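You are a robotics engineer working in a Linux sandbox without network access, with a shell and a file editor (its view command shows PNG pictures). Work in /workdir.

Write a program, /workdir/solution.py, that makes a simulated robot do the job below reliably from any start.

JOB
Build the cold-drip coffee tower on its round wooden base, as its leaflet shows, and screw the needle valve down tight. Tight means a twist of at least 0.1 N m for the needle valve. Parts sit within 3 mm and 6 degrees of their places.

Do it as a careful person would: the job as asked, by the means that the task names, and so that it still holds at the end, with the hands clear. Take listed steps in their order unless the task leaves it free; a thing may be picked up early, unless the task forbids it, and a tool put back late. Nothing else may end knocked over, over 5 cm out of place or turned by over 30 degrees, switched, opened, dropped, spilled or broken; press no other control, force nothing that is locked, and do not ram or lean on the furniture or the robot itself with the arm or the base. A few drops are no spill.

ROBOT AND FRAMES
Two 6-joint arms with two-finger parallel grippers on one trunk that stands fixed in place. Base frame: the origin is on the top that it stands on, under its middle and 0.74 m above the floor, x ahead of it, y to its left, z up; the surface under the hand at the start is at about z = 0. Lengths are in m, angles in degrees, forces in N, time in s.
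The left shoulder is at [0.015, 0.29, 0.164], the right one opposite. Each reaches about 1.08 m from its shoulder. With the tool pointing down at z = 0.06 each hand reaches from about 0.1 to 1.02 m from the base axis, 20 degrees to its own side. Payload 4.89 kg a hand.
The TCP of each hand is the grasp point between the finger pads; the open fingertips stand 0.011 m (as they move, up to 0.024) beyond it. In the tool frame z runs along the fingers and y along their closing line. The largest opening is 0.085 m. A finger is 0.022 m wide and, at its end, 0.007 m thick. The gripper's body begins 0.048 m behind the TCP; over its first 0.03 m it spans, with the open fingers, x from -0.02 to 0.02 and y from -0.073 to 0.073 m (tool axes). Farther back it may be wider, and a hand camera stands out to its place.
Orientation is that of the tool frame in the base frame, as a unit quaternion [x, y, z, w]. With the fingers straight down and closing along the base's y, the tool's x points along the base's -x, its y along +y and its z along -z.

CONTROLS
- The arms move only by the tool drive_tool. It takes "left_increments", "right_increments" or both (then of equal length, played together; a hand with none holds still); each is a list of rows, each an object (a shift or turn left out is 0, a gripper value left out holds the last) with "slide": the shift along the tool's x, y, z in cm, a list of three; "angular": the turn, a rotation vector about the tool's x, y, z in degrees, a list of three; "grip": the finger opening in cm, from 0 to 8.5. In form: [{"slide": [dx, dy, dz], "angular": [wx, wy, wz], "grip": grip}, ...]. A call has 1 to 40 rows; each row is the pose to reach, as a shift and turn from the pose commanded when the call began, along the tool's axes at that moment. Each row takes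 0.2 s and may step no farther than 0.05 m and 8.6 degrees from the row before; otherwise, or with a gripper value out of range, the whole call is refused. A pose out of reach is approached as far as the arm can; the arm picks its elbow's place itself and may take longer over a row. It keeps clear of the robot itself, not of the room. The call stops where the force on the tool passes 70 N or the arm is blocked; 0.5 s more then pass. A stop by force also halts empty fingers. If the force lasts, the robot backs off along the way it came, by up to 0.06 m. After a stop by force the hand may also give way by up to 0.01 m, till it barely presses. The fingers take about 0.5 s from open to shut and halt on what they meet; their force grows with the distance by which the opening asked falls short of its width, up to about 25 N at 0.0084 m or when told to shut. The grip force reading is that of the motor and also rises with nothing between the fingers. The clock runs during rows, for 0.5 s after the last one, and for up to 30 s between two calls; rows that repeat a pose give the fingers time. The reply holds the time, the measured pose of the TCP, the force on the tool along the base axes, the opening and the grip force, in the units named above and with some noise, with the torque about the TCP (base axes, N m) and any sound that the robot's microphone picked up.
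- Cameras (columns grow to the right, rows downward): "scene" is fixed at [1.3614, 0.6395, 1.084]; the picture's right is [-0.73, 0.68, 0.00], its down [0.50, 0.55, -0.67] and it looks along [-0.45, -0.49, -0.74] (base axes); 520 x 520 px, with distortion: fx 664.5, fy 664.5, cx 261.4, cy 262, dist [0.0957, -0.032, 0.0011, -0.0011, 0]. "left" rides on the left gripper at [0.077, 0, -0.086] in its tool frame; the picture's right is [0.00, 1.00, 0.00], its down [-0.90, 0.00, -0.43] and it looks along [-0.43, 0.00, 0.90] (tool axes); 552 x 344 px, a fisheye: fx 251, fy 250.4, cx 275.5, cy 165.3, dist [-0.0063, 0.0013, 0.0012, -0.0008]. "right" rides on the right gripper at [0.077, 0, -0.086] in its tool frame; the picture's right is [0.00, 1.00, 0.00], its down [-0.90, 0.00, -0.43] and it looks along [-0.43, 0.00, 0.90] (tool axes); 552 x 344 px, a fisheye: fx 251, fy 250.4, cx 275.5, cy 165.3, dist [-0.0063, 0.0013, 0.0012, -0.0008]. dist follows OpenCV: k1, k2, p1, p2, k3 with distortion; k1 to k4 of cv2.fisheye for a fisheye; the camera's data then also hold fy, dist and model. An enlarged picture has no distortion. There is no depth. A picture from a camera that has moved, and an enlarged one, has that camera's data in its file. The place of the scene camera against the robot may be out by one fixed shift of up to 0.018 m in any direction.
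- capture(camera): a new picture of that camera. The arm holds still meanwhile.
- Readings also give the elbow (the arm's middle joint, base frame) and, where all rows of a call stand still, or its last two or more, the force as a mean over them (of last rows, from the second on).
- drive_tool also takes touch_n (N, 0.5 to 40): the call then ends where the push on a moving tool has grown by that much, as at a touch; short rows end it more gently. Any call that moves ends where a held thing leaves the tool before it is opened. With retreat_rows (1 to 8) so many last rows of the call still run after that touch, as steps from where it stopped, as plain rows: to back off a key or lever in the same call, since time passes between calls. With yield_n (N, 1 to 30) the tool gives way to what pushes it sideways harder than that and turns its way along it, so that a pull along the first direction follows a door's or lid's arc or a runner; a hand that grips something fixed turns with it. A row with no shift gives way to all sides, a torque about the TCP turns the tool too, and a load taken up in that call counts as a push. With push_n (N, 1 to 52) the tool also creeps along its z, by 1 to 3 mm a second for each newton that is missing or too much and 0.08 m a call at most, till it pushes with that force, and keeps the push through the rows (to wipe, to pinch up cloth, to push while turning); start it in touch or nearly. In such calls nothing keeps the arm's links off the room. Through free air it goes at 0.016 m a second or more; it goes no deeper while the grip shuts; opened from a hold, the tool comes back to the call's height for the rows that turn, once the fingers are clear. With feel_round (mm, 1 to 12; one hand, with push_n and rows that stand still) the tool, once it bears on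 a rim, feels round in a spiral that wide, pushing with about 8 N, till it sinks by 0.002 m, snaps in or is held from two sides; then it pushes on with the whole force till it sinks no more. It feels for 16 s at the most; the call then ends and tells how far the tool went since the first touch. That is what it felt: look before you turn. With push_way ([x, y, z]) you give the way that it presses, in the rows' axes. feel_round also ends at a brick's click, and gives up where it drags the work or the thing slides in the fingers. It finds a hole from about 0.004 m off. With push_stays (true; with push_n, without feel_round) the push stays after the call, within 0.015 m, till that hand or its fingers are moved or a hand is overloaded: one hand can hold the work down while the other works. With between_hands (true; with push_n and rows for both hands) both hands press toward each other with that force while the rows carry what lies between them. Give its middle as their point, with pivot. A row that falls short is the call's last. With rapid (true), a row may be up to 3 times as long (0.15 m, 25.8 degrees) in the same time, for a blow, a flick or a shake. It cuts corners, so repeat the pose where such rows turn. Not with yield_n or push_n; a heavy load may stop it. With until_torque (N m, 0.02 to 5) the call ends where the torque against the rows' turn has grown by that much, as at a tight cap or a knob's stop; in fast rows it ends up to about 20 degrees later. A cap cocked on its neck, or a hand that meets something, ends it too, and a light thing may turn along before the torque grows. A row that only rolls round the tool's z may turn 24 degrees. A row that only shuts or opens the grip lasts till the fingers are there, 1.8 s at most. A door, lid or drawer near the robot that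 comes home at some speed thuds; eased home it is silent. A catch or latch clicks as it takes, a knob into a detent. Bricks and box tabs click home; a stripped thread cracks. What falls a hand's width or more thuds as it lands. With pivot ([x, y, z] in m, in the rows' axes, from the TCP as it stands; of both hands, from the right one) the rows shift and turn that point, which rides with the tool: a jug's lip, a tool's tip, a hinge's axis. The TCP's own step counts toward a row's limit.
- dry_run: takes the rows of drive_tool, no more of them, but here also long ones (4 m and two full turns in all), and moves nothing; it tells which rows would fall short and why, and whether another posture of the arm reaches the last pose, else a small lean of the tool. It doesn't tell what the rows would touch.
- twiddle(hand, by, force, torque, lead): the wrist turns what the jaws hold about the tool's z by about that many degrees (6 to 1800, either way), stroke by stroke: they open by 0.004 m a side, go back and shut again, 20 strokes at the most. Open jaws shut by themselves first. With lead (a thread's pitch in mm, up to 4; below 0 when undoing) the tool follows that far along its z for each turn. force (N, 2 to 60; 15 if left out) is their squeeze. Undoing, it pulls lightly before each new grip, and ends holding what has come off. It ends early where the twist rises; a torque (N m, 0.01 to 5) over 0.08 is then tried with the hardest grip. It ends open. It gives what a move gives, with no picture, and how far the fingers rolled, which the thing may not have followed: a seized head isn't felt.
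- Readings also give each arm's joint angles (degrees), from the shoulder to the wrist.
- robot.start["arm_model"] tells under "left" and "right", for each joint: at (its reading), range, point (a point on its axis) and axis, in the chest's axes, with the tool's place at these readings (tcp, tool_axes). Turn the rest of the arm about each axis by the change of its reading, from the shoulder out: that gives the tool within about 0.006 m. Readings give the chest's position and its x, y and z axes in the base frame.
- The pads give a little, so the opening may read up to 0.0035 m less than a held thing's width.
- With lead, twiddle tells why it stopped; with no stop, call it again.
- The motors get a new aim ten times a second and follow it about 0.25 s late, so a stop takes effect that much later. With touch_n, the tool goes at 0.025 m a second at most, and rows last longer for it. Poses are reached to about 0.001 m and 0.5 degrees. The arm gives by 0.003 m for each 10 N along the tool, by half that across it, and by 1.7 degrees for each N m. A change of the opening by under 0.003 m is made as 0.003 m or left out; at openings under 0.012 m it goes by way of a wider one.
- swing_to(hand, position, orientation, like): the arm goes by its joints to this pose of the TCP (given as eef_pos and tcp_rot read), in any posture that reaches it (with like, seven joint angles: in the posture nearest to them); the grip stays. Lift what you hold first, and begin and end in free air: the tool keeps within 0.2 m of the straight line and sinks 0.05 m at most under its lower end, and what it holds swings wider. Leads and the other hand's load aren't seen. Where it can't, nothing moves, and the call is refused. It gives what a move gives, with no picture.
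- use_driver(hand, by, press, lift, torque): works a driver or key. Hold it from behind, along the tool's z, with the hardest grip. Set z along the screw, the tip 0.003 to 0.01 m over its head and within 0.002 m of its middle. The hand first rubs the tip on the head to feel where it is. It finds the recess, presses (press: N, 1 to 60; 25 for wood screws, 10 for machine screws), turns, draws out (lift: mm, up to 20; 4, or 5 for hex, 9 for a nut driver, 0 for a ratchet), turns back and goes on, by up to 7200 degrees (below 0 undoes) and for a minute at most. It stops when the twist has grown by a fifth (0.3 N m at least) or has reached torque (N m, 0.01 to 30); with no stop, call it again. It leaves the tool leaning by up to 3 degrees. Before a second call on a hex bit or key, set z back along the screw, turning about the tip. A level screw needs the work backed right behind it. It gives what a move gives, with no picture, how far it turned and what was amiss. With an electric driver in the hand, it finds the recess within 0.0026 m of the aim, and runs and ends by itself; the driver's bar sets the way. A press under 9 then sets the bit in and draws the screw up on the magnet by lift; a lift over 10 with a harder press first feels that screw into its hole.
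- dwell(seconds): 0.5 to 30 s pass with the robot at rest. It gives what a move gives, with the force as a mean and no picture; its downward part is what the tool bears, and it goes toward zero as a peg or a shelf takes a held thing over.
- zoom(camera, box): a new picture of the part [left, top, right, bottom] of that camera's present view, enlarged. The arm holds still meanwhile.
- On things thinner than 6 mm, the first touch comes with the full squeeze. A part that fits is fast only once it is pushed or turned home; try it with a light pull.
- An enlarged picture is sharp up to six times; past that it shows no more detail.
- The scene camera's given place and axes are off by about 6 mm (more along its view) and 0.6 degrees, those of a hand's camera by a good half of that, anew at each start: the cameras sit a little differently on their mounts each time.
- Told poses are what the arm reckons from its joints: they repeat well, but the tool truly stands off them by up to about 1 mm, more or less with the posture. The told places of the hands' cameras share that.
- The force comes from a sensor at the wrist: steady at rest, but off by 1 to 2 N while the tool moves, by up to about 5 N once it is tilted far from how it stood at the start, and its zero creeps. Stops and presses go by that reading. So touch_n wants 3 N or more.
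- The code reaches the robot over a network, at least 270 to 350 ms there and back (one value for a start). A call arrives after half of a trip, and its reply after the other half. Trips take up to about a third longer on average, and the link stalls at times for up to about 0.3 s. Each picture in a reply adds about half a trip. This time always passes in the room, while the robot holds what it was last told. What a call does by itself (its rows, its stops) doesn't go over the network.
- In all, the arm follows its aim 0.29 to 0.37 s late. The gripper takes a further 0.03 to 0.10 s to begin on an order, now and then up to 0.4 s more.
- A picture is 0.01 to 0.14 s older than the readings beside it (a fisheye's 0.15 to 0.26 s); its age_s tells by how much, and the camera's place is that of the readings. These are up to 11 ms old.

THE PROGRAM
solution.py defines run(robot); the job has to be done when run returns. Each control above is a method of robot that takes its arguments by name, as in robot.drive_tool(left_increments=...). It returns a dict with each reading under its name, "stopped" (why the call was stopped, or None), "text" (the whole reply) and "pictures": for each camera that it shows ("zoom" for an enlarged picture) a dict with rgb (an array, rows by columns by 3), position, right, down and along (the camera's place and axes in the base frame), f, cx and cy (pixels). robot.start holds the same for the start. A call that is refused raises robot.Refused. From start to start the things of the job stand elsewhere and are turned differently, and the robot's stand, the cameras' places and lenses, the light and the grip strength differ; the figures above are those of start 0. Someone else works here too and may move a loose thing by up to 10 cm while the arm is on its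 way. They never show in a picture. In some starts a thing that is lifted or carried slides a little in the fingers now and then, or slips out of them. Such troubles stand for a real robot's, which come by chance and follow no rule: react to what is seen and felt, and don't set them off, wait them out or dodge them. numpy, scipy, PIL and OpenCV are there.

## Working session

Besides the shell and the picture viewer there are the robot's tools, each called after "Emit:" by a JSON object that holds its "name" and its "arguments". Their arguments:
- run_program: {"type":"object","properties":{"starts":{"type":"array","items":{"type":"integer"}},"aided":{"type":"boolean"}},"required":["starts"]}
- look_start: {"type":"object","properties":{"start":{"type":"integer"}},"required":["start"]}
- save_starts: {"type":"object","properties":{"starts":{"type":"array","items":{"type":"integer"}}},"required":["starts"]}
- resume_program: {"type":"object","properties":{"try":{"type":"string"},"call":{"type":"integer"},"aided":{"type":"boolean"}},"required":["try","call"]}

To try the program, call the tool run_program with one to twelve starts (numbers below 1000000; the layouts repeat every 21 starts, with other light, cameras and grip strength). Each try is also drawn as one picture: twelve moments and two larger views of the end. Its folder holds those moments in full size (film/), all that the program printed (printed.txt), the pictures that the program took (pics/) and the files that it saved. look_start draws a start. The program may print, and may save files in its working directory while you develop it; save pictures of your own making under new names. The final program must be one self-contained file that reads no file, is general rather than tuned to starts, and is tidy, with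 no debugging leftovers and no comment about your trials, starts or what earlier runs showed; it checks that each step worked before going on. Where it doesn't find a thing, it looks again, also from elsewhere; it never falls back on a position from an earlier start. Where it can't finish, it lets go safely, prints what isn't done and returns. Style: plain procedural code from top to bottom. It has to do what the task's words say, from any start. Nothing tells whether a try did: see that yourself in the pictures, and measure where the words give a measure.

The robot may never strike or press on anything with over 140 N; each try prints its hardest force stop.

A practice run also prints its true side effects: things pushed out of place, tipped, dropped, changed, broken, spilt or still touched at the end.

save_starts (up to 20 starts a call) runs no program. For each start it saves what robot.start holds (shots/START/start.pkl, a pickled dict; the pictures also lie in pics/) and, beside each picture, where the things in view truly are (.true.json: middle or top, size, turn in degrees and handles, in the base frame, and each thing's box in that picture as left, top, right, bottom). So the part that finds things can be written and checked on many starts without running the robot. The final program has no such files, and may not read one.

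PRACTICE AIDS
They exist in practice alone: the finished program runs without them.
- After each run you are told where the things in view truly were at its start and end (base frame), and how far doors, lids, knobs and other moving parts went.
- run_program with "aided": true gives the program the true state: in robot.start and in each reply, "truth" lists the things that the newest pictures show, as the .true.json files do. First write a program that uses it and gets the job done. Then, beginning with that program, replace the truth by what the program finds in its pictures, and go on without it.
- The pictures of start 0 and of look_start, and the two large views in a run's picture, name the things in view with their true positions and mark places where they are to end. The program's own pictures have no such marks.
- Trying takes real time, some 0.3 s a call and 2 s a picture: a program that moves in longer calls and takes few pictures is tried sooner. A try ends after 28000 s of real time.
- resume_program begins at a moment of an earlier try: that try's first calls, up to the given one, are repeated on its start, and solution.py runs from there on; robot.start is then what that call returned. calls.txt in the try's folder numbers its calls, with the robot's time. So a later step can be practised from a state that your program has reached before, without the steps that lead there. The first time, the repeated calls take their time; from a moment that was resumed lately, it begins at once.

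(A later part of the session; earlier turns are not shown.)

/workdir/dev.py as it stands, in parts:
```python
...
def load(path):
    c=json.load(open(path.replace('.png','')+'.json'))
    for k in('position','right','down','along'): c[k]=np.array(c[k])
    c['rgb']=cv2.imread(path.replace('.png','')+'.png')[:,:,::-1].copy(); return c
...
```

```bash
cd /workdir && cat src/d_room.py src/e_move.py devjob.py dev.py solution.py
```

```text
# ---------------------------------------------------------------- keeping clear

LEAFLET_HEIGHT, LEAFLET_LEAN, LEAFLET_FOOT = 0.259, 0.149, 0.195


def turned(angle):
    """The turn about the vertical by so many degrees."""
    return Rotation.from_euler("z", angle, degrees=True).as_matrix()


def leaflet_gap(leaflet, points):
    """Distance to the wedge that a standing leaflet and its props fill."""
    local = (points - [*leaflet["ridge"], 0]) @ turned(leaflet["facing"])
    across = np.inf
    for foot in (LEAFLET_LEAN, LEAFLET_LEAN - LEAFLET_FOOT):
        slope = np.array([foot, -LEAFLET_HEIGHT]) / np.hypot(foot, LEAFLET_HEIGHT)
        x, z = local[..., 0], local[..., 2] - LEAFLET_HEIGHT
        along = np.maximum(x * slope[0] + z * slope[1], 0)
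        across = np.minimum(across, np.hypot(x - along * slope[0], z - along * slope[1]))
    depth = -z / LEAFLET_HEIGHT
    inside = (x < depth * LEAFLET_LEAN) & (x > depth * (LEAFLET_LEAN - LEAFLET_FOOT))
    return np.hypot(np.where(inside, 0, across), np.maximum(abs(local[..., 1]) - leaflet["width"] / 2, 0))


def thing_gap(thing, points):
    """Distance to a part, or to a block such as the rack."""
    local = (points - thing["foot"]) @ thing["axes"]
    if "block" in thing:
        beyond = abs(local - [0, 0, thing["block"][2] / 2]) - np.array(thing["block"]) / 2
        return np.linalg.norm(np.maximum(beyond, 0), axis=-1) + np.minimum(beyond.max(-1), 0)
    r, z, gap = np.hypot(local[..., 0], local[..., 1]), local[..., 2], np.inf
    for inner, outer, low, high in np.array(SOLIDS[thing["kind"]]) * MM:
        a, b = np.maximum(inner - r if inner else -1, r - outer), np.maximum(low - z, z - high)
        gap = np.minimum(gap, np.hypot(np.maximum(a, 0), np.maximum(b, 0)) + np.minimum(np.maximum(a, b), 0))
    return gap


def held_balls(kind, foot, axes):
    """Points (as balls of no radius) on the outside of a part that has this pose in the tool frame."""
    points = []
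    for _, outer, low, high in SOLIDS[kind]:
        around = np.linspace(0, 2 * np.pi, int(np.clip(outer / 2, 6, 24)), endpoint=False)
        for z in np.linspace(low, high, 2 + int((high - low) / 22)):
            points.append(np.c_[outer * np.cos(around), outer * np.sin(around), z + 0 * around] * MM)
    points = np.vstack(points) @ axes.T + foot
    return np.c_[points, np.zeros(len(points))]


def balls_gap(things, points, radii):
    """For each pose, the least distance from its balls to the things."""
    least = np.full(len(points), 1.0)
    low, high = points.min(1) - 0.16, points.max(1) + 0.16
    for thing in things:
        reach = max(thing["block"]) / 2 if "block" in thing else 0
        near = ((thing["foot"] + reach > low) & (thing["foot"] - reach < high)).all(1)
        if near.any():
            least[near] = np.minimum(least[near], (thing_gap(thing, points[near]) - radii).min(1))
    return least


def clearances(job, hand, q, balls, skip=()):
    """For each posture: the arm's and the hand's distance to everything, and the hand's to the table."""
    p, axes, links, radii = arm_at(hand, q)
    tool = p[:, None] + np.einsum("nij,kj->nki", axes, balls[:, :3])
    things = [t for t in job["things"] + job["blocks"] if t is not job["held"][hand] and not any(t is s for s in skip)]
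    things = [t for t in things if t is not job["held"][OTHER[hand]]]
    arm = np.minimum(balls_gap(things, links[:, 36:], radii[36:]), (links[..., 2] - radii).min(1))
    near = balls_gap(things, tool, balls[:, 3])
    for leaflet in job["leaflets"]:
        arm = np.minimum(arm, (leaflet_gap(leaflet, links) - radii).min(1))
        near = np.minimum(near, (leaflet_gap(leaflet, tool[:, ::3]) - balls[::3, 3]).min(1) - 0.005)
    other_p, _, other_links, _ = arm_at(OTHER[hand], posture(job, OTHER[hand]))
    ours, theirs = np.concatenate([links[:, ::3], p[:, None]], 1), np.vstack([other_links[0, ::3], other_p])
    arm = np.minimum(arm, np.linalg.norm(ours[:, :, None] - theirs, axis=-1).min((1, 2)) - 0.16)
    return arm, near, (tool[..., 2] - balls[:, 3]).min(1)


def hand_balls(job, hand, opening=None):
    """Balls round the hand and what it holds."""
    balls = gripper_balls(job["now"][hand + "_grip_width"] if opening is None else opening)
    held = job["held"][hand]
    return balls if held is None else np.vstack([balls, held_balls(held["kind"], *held["in_hand"])])


def posture(job, hand):
    return np.delete(np.array(job["now"][hand + "_joint angles"], float), 2)


def between(a, b, step=2.0):
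    """Postures along the straight way from one to another."""
    count = int(np.max(abs(b - a) * [1.5, 1.5, 1, 0.6, 0.6, 0.25]) / step) + 2
    return a + (b - a) * np.linspace(0, 1, count)[:, None]


def find_route(job, hand, goal, balls):
    """Postures to pass through on a clear way to the goal, or None."""
    start, weights = posture(job, hand), np.array([1.0, 1.0, 0.7, 0.4, 0.4, 0.2])
    room = lambda q: np.min(clearances(job, hand, q, balls), 0)
    ends = np.array([start, goal])
    at_ends = room(ends)

    def is_clear(a, b):
        q = between(a, b)
        away = np.linalg.norm((q[:, None] - ends) * weights, axis=-1)
        return (room(q) >= np.minimum(0.03, (at_ends - 0.003 + 0.0015 * away).min(1))).all()

    if is_clear(start, goal):
        return [start, goal]
    random = np.random.default_rng(0)
    for spread in (0.5, 1.0, 2.0):
        share = np.clip(random.uniform(-0.3, 1.3, (150, 1)), 0, 1)
        nodes = start + share * (goal - start) + spread * random.normal([0, -14, 0, -8, 0, 0], [4, 8, 10, 14, 7, 20], (150, 6))
        nodes = np.clip(nodes, JOINT_LIMITS[:, 0] + [0, 0, 10, 0, 15, 0], JOINT_LIMITS[:, 1] - [0, 0, 0, 0, 15, 0])
        nodes = np.vstack([ends, nodes[room(nodes) > 0.035]])
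        cost = np.linalg.norm((nodes[:, None] - nodes) * weights, axis=-1) + 3
        cost[0, 1] = cost[1, 0] = 0
        passed = set()
        for _ in range(120):
            _, before = dijkstra(cost, indices=1, return_predecessors=True)
            if before[0] < 0:
                break
            way = [0]
            while way[-1] != 1:
                way.append(before[way[-1]])
            for a, b in zip(way, way[1:]):
                if (a, b) not in passed and not is_clear(nodes[a], nodes[b]):
                    cost[a, b] = cost[b, a] = 0
                    break
                passed.add((a, b))
            else:
                return list(nodes[way])
    return None


# ---------------------------------------------------------------- moving

def ask(job, control, **arguments):
    """Call one of the robot's controls and keep its readings."""
    reply = getattr(job["robot"], control)(**arguments)
    job["now"].update({k: v for k, v in reply.items() if k.startswith(("left_", "right_", "time"))})
    return reply


def tcp(job, hand):
    """The measured place and axes of a hand."""
    now = job["now"]
    return np.array(now[hand + "_eef_pos"]), Rotation.from_quat(now[hand + "_tcp_rot"]).as_matrix()


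def angle_between(a, b):
    """The angle (degrees) between two orientations."""
    return np.degrees(np.arccos(np.clip((np.sum(a * b, (-2, -1)) - 1) / 2, -1, 1)))


def play(job, hand, poses, grip=None, **options):
    """Drive through TCP poses, one row each; ends early where the robot stops."""
    for first in range(0, len(poses), 40):
        p0, axes0 = job["aim"][hand]
        rows = [{"slide": (100 * (p - p0) @ axes0).tolist(),
                 "angular": Rotation.from_matrix(axes0.T @ axes).as_rotvec(degrees=True).tolist()}
                for p, axes in poses[first:first + 40]]
        if grip is not None:
            rows[0]["grip"] = float(np.clip(100 * grip, 0, 8.5))
        reply = ask(job, "drive_tool", **{hand + "_increments": rows}, **options)
        job["aim"][hand] = poses[first:first + 40][-1]
        if reply["stopped"] or "push_n" in options or "yield_n" in options:
            job["aim"][hand] = tcp(job, hand)
            if reply["stopped"]:
                break
    return reply


def straight(start, goal, step=0.03):
    """TCP poses along a straight line, the start left out."""
    (p0, axes0), (p1, axes1) = start, goal
    turn = Rotation.from_matrix(axes0.T @ axes1).as_rotvec()
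    count = int(max(np.linalg.norm(p1 - p0) / step, np.degrees(np.linalg.norm(turn)) / 7) + 0.999) or 1
    return [(p0 + (p1 - p0) * t, axes0 @ Rotation.from_rotvec(turn * t).as_matrix()) for t in np.arange(1, count + 1) / count]


def slide(job, hand, p, axes=None, step=0.03, rest=0, **options):
    """Move the TCP in a straight line."""
    poses = straight(job["aim"][hand], (np.array(p, float), job["aim"][hand][1] if axes is None else axes), step)
    return play(job, hand, poses + poses[-1:] * rest, **options)


def set_grip(job, hand, opening):
    return play(job, hand, [job["aim"][hand]], grip=opening)


def travel(job, hand, p, axes, grip=None):
    """Take a hand to a pose by a way that is clear of everything known."""
    goal = joints_for(hand, p, axes)[0]
    balls = hand_balls(job, hand)
    if grip is not None:
        balls = np.vstack([balls, gripper_balls(grip)])
    route = None if np.isnan(goal).any() else find_route(job, hand, goal, balls)
    if route is None:
        raise Trouble(f"no clear way for the {hand} hand")
    q = np.vstack([between(a, b, 0.25) for a, b in zip(route, route[1:])])
    places, turns = arm_at(hand, q)[:2]
    length = np.r_[0, np.cumsum(np.maximum(np.linalg.norm(np.diff(places, axis=0), axis=1) / 0.042,
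                                           angle_between(turns[1:], turns[:-1]) / 7.4))]
    count = int(length[-1]) + 2
    pace = np.cumsum(np.r_[0.6, np.ones(count - 2), 0.4])
    picks = np.searchsorted(length, pace / pace[-1] * length[-1])[:-1]
    reply = play(job, hand, [(places[k], turns[k]) for k in picks] + [(np.array(p, float), axes)], grip=grip)
    if reply["stopped"]:
        raise Trouble(f"the {hand} arm was stopped on its way")
    return reply

import sys; sys.path.insert(0,'/workdir')
from dev import np,cv2,json,pickle,time,project,ray,onz,tri,load
import glob
for _f in sorted(glob.glob('/workdir/src/[a-e]_*.py')): exec(compile(open(_f).read(),_f,'exec'))
NAMES={'tower base':'base','tower post':'post','brass finial':'finial','tower ring':'ring','small carafe':'carafe','drip funnel':'funnel','amber coffee chamber':'chamber','stemmed filter':'filter'}
def leaflets(dx,dy,cold=(0.477,0.15,0)):
    return [dict(ridge=(0.597+dx,-0.31+dy),facing=180,width=0.42),dict(ridge=(0.597+dx,0.635+dy),facing=180,width=0.42),dict(ridge=(cold[0]+dx,cold[1]+dy),facing=cold[2],width=0.42),dict(ridge=(0.49+dx,-0.75+dy),facing=0,width=0.36)]
def truth_things(truth):
    return [dict(kind=NAMES[t['name']],foot=np.array([*t['centre'][:2],t['foot_top_z'][0]]),axes=turned(t['yaw']),yaw=t['yaw']) for t in truth]
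def new_job(robot):
    job=dict(robot=robot,now=dict(robot.start),held={'left':None,'right':None},things=[],blocks=[],leaflets=[])
    job['aim']={h:tcp(job,h) for h in SIDE}
    return job
def add(job,kind,x,y,z=0):
    job['things'].append(dict(kind=kind,foot=np.array([x,y,z]),axes=np.eye(3))); return job['things'][-1]
def of(job,kind): return [t for t in job['things'] if t['kind']==kind]
def rep(job,h,r,tag=''):
    p,R=tcp(job,h); a=job['aim'][h]
    ex=[l for l in r['text'].split('\n') if not l.startswith(('left_','right_','chest','time','left joints','right joints'))]
    print(f"{tag} t={r.get('time')} {h[0]} p={p} e={((p-a[0])*1000).round(1)} {Rotation.from_matrix(R@a[1].T).as_rotvec(degrees=True).round(1)} F={r.get(h+'_contact_force')} M={r.get(h+'_moment')} w={r.get(h+'_grip_width')} gf={r.get(h+'_gripper_force')} {ex}")
def zoom_at(job,name,P,rad):
    if name=='scene': c=job['robot'].start['pictures']['scene'] if 'sc' not in job else job['sc']; W=H=520
    else:
        p,R=tcp(job,name); W,H=552,344
        c=dict(position=p+R@CAMERA_IN_TOOL,right=R@[0,1,0],down=R@[-0.902,0,-0.4317],along=R@[-0.4317,0,0.902],f=251.,cx=275.5,cy=165.3,model='fisheye',dist=[0,0,0,0])
    uv=project(c,P)[0]; h=c['f']*rad/np.linalg.norm(np.array(P)-c['position'])
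    r=ask(job,'zoom',camera=name,box=[float(max(0,uv[0]-h)),float(max(0,uv[1]-h)),float(min(W,uv[0]+h)),float(min(H,uv[1]+h))])
    job['truth']=r.get('truth'); return r['pictures']['zoom']
def best_pose(job,hands,P,opening,skip,leans=np.arange(-50,51,5),heads=np.arange(0,360,10),extra=None,back=0.0,prefer=0.0003):
    best=(-9,)
    H,L=[a.ravel() for a in np.meshgrid(heads,leans)]; R=tool_axes(H,L)
    for h in hands:
        q=joints_for(h,P-back*R[:,:,2],R); ok=~np.isnan(q).any(1)
        if not ok.any(): continue
        a,n,t=clearances(job,h,q[ok],gripper_balls(opening),skip)
        sc=np.minimum(np.minimum(a,0.02),np.minimum(n*2,0.02))-prefer*abs(L[ok])/10-(t<0.001)
        i=sc.argmax()
        if sc[i]>best[0]: best=(sc[i],h,H[ok][i],L[ok][i],a[i],n[i],t[i],q[ok][i].round())
    return best
def start0(robot):
    job=new_job(robot); job['things']=truth_things(robot.start['truth']); job['leaflets']=leaflets(0,0,(0.47,0.15,0))
    add(job,'lid',0.8164,-0.337); add(job,'needle',0.730,-0.151,0.005); add(job,'sieve',0.9345,-0.214); add(job,'vessel',0.733,-0.441)
    job['blocks']=[dict(foot=np.array([0.71,-0.235,0]),axes=np.eye(3),block=(0.095,0.215,0.025))]
    return job
def park(job,h): return travel(job,h,np.array([0.45,0.62*SIDE[h],0.42]),tool_axes(0,0))
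def grab(job,t,z,opening,hands=SIDE,close=0.0,P=None,up=0.06,**kw):
    P=t['foot']+[0,0,z] if P is None else P
    b=best_pose(job,hands,P,opening,[t],**kw); print(t['kind'],b); h=b[1]; R=tool_axes(b[2],b[3])
    P=P-kw.get('back',0)*R[:,2]
    if np.linalg.norm(tcp(job,OTHER[h])[0]-[0.45,-0.62*SIDE[h],0.42])>0.01: park(job,OTHER[h])
    rep(job,h,travel(job,h,P+[0,0,up],R,grip=opening),'above')
    zoom_at(job,h,t['foot']+[0,0,z],0.05)
    rep(job,h,slide(job,h,P,step=0.015),'down'); rep(job,h,set_grip(job,h,close),'shut')
    p,R=tcp(job,h); t['in_hand']=(R.T@(t['foot']-p),R.T@t['axes']); job['held'][h]=t
    rep(job,h,slide(job,h,P+[0,0,up],step=0.015),'lift')
    return h,P,R
"""Development helpers (exploration only)."""
import numpy as np, cv2, json, pickle, time
from scipy.spatial.transform import Rotation as Rot, Slerp
np.set_printoptions(precision=4,suppress=True,linewidth=200)
S={}
def init(robot):
    S['robot']=robot; S['last']=robot.start; S['cmd']={}
    for h in('left','right'): S['cmd'][h]=meas(h)
def note(r):
    if 'left_eef_pos' in r or 'right_eef_pos' in r: S['last']={**S['last'],**r}
    return r
def meas(h):
    r=S['last']; return np.array(r[h+'_eef_pos']),Rot.from_quat(r[h+'_tcp_rot']).as_matrix()
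def ori(az,tilt):
    """az: heading of tool -x (deg); tilt: tool z leans toward that heading (deg)"""
    return (Rot.from_euler('z',az,degrees=True)*Rot.from_euler('y',180-tilt,degrees=True)).as_matrix()
def rows(h,way,grip=None,step=0.04,dang=7.5):
    p0,R0=S['cmd'][h]; out=[]; p,R=p0,R0
    for p1,R1 in way:
        p1=np.array(p1,float); R1=R if R1 is None else R1
        rv=Rot.from_matrix(R.T@R1).as_rotvec()
        n=max(1,int(np.ceil(max(np.linalg.norm(p1-p)/step,np.degrees(np.linalg.norm(rv))/dang))))
        for k in range(1,n+1):
            out.append((p+(p1-p)*k/n,R@Rot.from_rotvec(rv*k/n).as_matrix()))
        p,R=p1,R1
    return out
def go(h,way,grip=None,step=0.04,dang=7.5,hold=0,show=True,**kw):
    poses=rows(h,way,grip,step,dang); poses+= [poses[-1]]*hold
    for i in range(0,len(poses),40):
        p0,R0=S['cmd'][h]
        rs=[dict(slide=(R0.T@(p-p0)*100).tolist(),angular=Rot.from_matrix(R0.T@R).as_rotvec(degrees=True).tolist()) for p,R in poses[i:i+40]]
        if grip is not None:
            for r in rs: r['grip']=grip*100
        r=note(S['robot'].drive_tool(**{h+'_increments':rs},**kw))
        S['cmd'][h]=poses[i:i+40][-1]
        if r['stopped'] or 'push_n' in kw or 'yield_n' in kw: S['cmd'][h]=meas(h)
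        if show: rep(h,r,poses[i:i+40][-1])
        if r['stopped']: break
    return r
def rep(h,r,tgt=None):
    p,R=meas(h)
    e='' if tgt is None else f' err {(p-tgt[0])*1000} mm {Rot.from_matrix(R@tgt[1].T).as_rotvec(degrees=True).round(2)}'
    print(f"t={r.get('time')} {h} p={p}{e} F={r.get(h+'_contact_force')} M={r.get(h+'_moment')} w={r.get(h+'_grip_width')} gf={r.get(h+'_gripper_force')} q={r.get(h+'_joint angles')} stop={r['stopped']} extra={[k for k in r if not k.startswith(('left_','right_','chest')) and k not in('time','stopped','text','truth','pictures')]}")
def grip(h,w,hold=0):
    r=note(S['robot'].drive_tool(**{h+'_increments':[dict(grip=w*100)]*(1+hold)})); rep(h,r); return r
def project(c,P):
    P=np.atleast_2d(np.array(P,float))-c['position']
    x,y,z=P@np.array(c['right']),P@np.array(c['down']),P@np.array(c['along'])
    if c.get('model')=='fisheye':
        r=np.hypot(x,y)+1e-12; t=np.arctan2(r,z); k=c['dist']; td=t*(1+k[0]*t**2+k[1]*t**4+k[2]*t**6+k[3]*t**8)
        a,b=x/r*td,y/r*td
    else:
        a,b=x/z,y/z
        if 'dist' in c:
            k1,k2,p1,p2,k3=c['dist']; r2=a*a+b*b; g=1+k1*r2+k2*r2**2+k3*r2**3
            a,b=a*g+2*p1*a*b+p2*(r2+2*a*a),b*g+p1*(r2+2*b*b)+2*p2*a*b
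    return np.c_[c['f']*a+c['cx'],c.get('fy',c['f'])*b+c['cy']]
def ray(c,uv):
    uv=np.atleast_2d(np.array(uv,float)); a=(uv[:,0]-c['cx'])/c['f']; b=(uv[:,1]-c['cy'])/c.get('fy',c['f'])
    if c.get('model')=='fisheye':
        td=np.hypot(a,b)+1e-12; t=td.copy(); k=c['dist']
        for _ in range(8): t=td/(1+k[0]*t**2+k[1]*t**4+k[2]*t**6+k[3]*t**8)
        d=np.c_[a/td*np.sin(t),b/td*np.sin(t),np.cos(t)]
    else:
        if 'dist' in c:
            k1,k2,p1,p2,k3=c['dist']; a0,b0=a,b
            for _ in range(10):
                r2=a*a+b*b; g=1+k1*r2+k2*r2**2+k3*r2**3
                a,b=(a0-2*p1*a*b-p2*(r2+2*a*a))/g,(b0-p1*(r2+2*b*b)-2*p2*a*b)/g
        d=np.c_[a,b,np.ones(len(a))]
    d=d@np.array([c['right'],c['down'],c['along']]); return d/np.linalg.norm(d,axis=1)[:,None]
def onz(c,uv,z):
    d=ray(c,uv); o=np.array(c['position']); return o+d*((z-o[2])/d[:,2])[:,None]
def tri(obs):
    A=np.zeros((3,3)); b=np.zeros(3)
    for c,uv in obs:
        d=ray(c,uv)[0]; M=np.eye(3)-np.outer(d,d); A+=M; b+=M@np.array(c['position'])
    return np.linalg.solve(A,b)
def load(path):
    c=json.load(open(path.replace('.png','')+'.json'))
    for k in('position','right','down','along'): c[k]=np.array(c[k])
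    c['rgb']=cv2.imread(path.replace('.png','')+'.png')[:,:,::-1].copy(); return c
def cap(name):
    r=note(S['robot'].capture(camera=name)); return r['pictures'][name],r
def zoom(name,box):
    r=note(S['robot'].zoom(camera=name,box=[float(b) for b in box])); return r['pictures']['zoom'],r
def zoom_at(name,c,P,rad):
    uv=project(c,P)[0]; h=c['f']*rad/np.linalg.norm(np.array(P)-c['position'])
    H,W=c['rgb'].shape[:2]
    return zoom(name,[max(0,uv[0]-h),max(0,uv[1]-h),min(W,uv[0]+h),min(H,uv[1]+h)])
import sys; sys.path.insert(0,'/workdir')
from devjob import *
def run(robot):
    job=new_job(robot); pickle.dump(robot.start['truth'],open('truth.pkl','wb'))
    job['blocks']=[dict(foot=np.array([0.8,0,0]),axes=np.eye(3),block=(0.8,2.4,0.27))]
    for h in SIDE: slide(job,h,tcp(job,h)[0]*[1,1,0]+[0,0,0.40])
    for h in SIDE: park(job,h)
    meta=[]
    def z(name,P,rad,tag):
        c=zoom_at(job,name,P,rad); c['tag']=tag; c['camera']=name; c['now']=dict(job['now']); meta.append(c)
    for y in(-0.3,0.08,0.45): z('scene',(0.84,y,0.02),0.24,'scene')
    base=np.array(robot.start['truth'][0]['centre'])
    for h,y,hd in(('left',0.33,-160),('right',-0.2,160)):
        travel(job,h,np.array([0.76,y,0.38]),tool_axes(hd,-10))
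        for X in (0.73,0.94):
            for Y in (y-0.15,y+0.15): z(h,(X,Y,0),0.16,'survey')
        z(h,(0.55,y,0.15),0.4,'wide')
        travel(job,h,np.array([0.72,y-0.1*SIDE[h],0.40]),tool_axes(-90*SIDE[h],0)); c=ask(job,'capture',camera=h)['pictures'][h]; c.update(tag='raw',camera=h,now=dict(job['now'])); meta.append(c)
        T=np.array([0.80,0.17 if h=='left' else -0.08,0.0])+[0,base[1]*0.8,0]
        for hd,ln in((-125,-10),(0,5),(115,-15)):
            for back in np.arange(0,0.2,0.02):
                R=tool_axes(hd,ln); p=T*[1,1,0]+[-back,0,0.34]-0.06*R[:,2]*[1,1,0]
                if joints_for(h,p,R)[0,2]>25: break
            travel(job,h,p,R); z(h,T,0.17,'calib')
        park(job,h)
    pickle.dump(meta,open('pics.pkl','wb'))
```

```bash
cd /workdir && cat > tmp/m1.py <<'E'
import pickle,cv2,numpy as np,sys
def mont(ims,cols,out,s=1.0):
    ims=[cv2.resize(i,None,fx=s,fy=s,interpolation=cv2.INTER_AREA) if s!=1 else i for i in ims]
    H=max(i.shape[0] for i in ims); W=max(i.shape[1] for i in ims)
    rows=-(-len(ims)//cols); M=np.zeros((rows*H,cols*W,3),np.uint8)
    for k,i in enumerate(ims): M[k//cols*H:k//cols*H+i.shape[0],k%cols*W:k%cols*W+i.shape[1]]=i
    cv2.imwrite(out,M[:,:,::-1])
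if __name__=='__main__':
    P=pickle.load(open(f'runs/009_start{sys.argv[1]}/pics.pkl','rb'))
    mont([p['rgb'] for p in P if p['tag'] in sys.argv[2].split(',')],4,'tmp/m.png',0.9)
E
./py tmp/m1.py 9 survey; ls runs; ls runs/008_start0/pics | head -60; cat py mont.py
```

```text
002_start1
003_start1
004_start0
005_start6
006_start2
007_start0
008_start0
009_start0
009_start1
009_start11
009_start13
009_start18
009_start19
009_start5
009_start9
000_left.json
000_left.png
000_right.json
000_right.png
000_scene.json
000_scene.png
006_zoom.json
006_zoom.png
013_zoom.json
013_zoom.png
021_zoom.json
021_zoom.png
027_zoom.json
027_zoom.png
035_zoom.json
035_zoom.png
042_zoom.json
042_zoom.png
050_zoom.json
050_zoom.png
056_zoom.json
056_zoom.png
066_zoom.json
066_zoom.png
073_zoom.json
073_zoom.png
081_zoom.json
081_zoom.png
087_zoom.json
087_zoom.png
095_zoom.json
095_zoom.png
100_zoom.json
100_zoom.png
108_zoom.json
108_zoom.png
113_zoom.json
113_zoom.png
121_zoom.json
121_zoom.png
126_zoom.json
126_zoom.png
133_zoom.json
133_zoom.png
139_zoom.json
139_zoom.png
#!/bin/bash
cd /workdir; PYTHONPATH=/workdir:$PYTHONPATH exec python3 "$@"
import sys
from PIL import Image
def mont(out, files, cols=3, scale=1.0):
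    ims=[Image.open(f).convert('RGB') for f in files]
    if scale!=1: ims=[i.resize((int(i.width*scale),int(i.height*scale)),Image.LANCZOS) for i in ims]
    w=max(i.width for i in ims); h=max(i.height for i in ims)
    rows=(len(ims)+cols-1)//cols
    im=Image.new('RGB',(w*min(cols,len(ims)),h*rows))
    for k,i in enumerate(ims): im.paste(i,(w*(k%cols),h*(k//cols)))
    im.save(out)
if __name__=='__main__':
    mont(sys.argv[1],sys.argv[4:],int(sys.argv[2]),float(sys.argv[3]))
```

View /workdir/tmp/m.png

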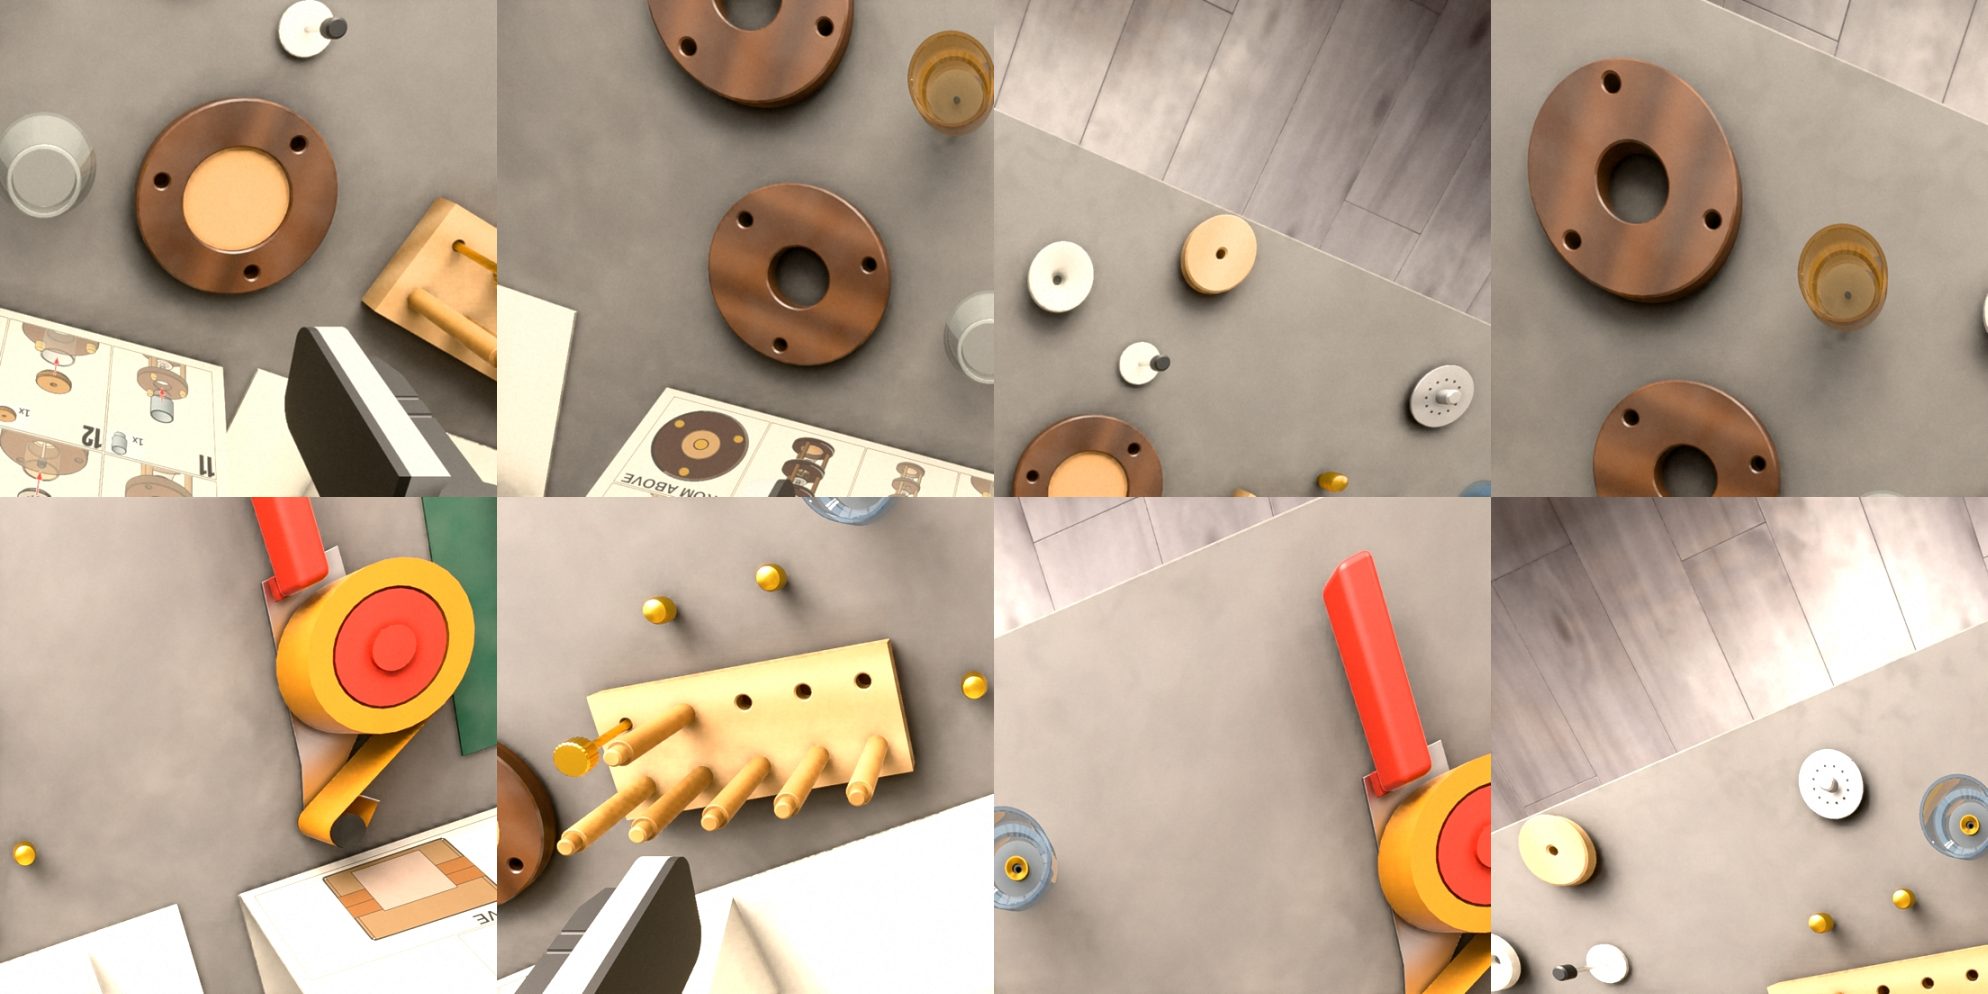

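```bash
cd /workdir && ./py mont.py tmp/m.png 5 0.72 runs/008_start0/pics/*_zoom.png
```

```text
(no output)
```

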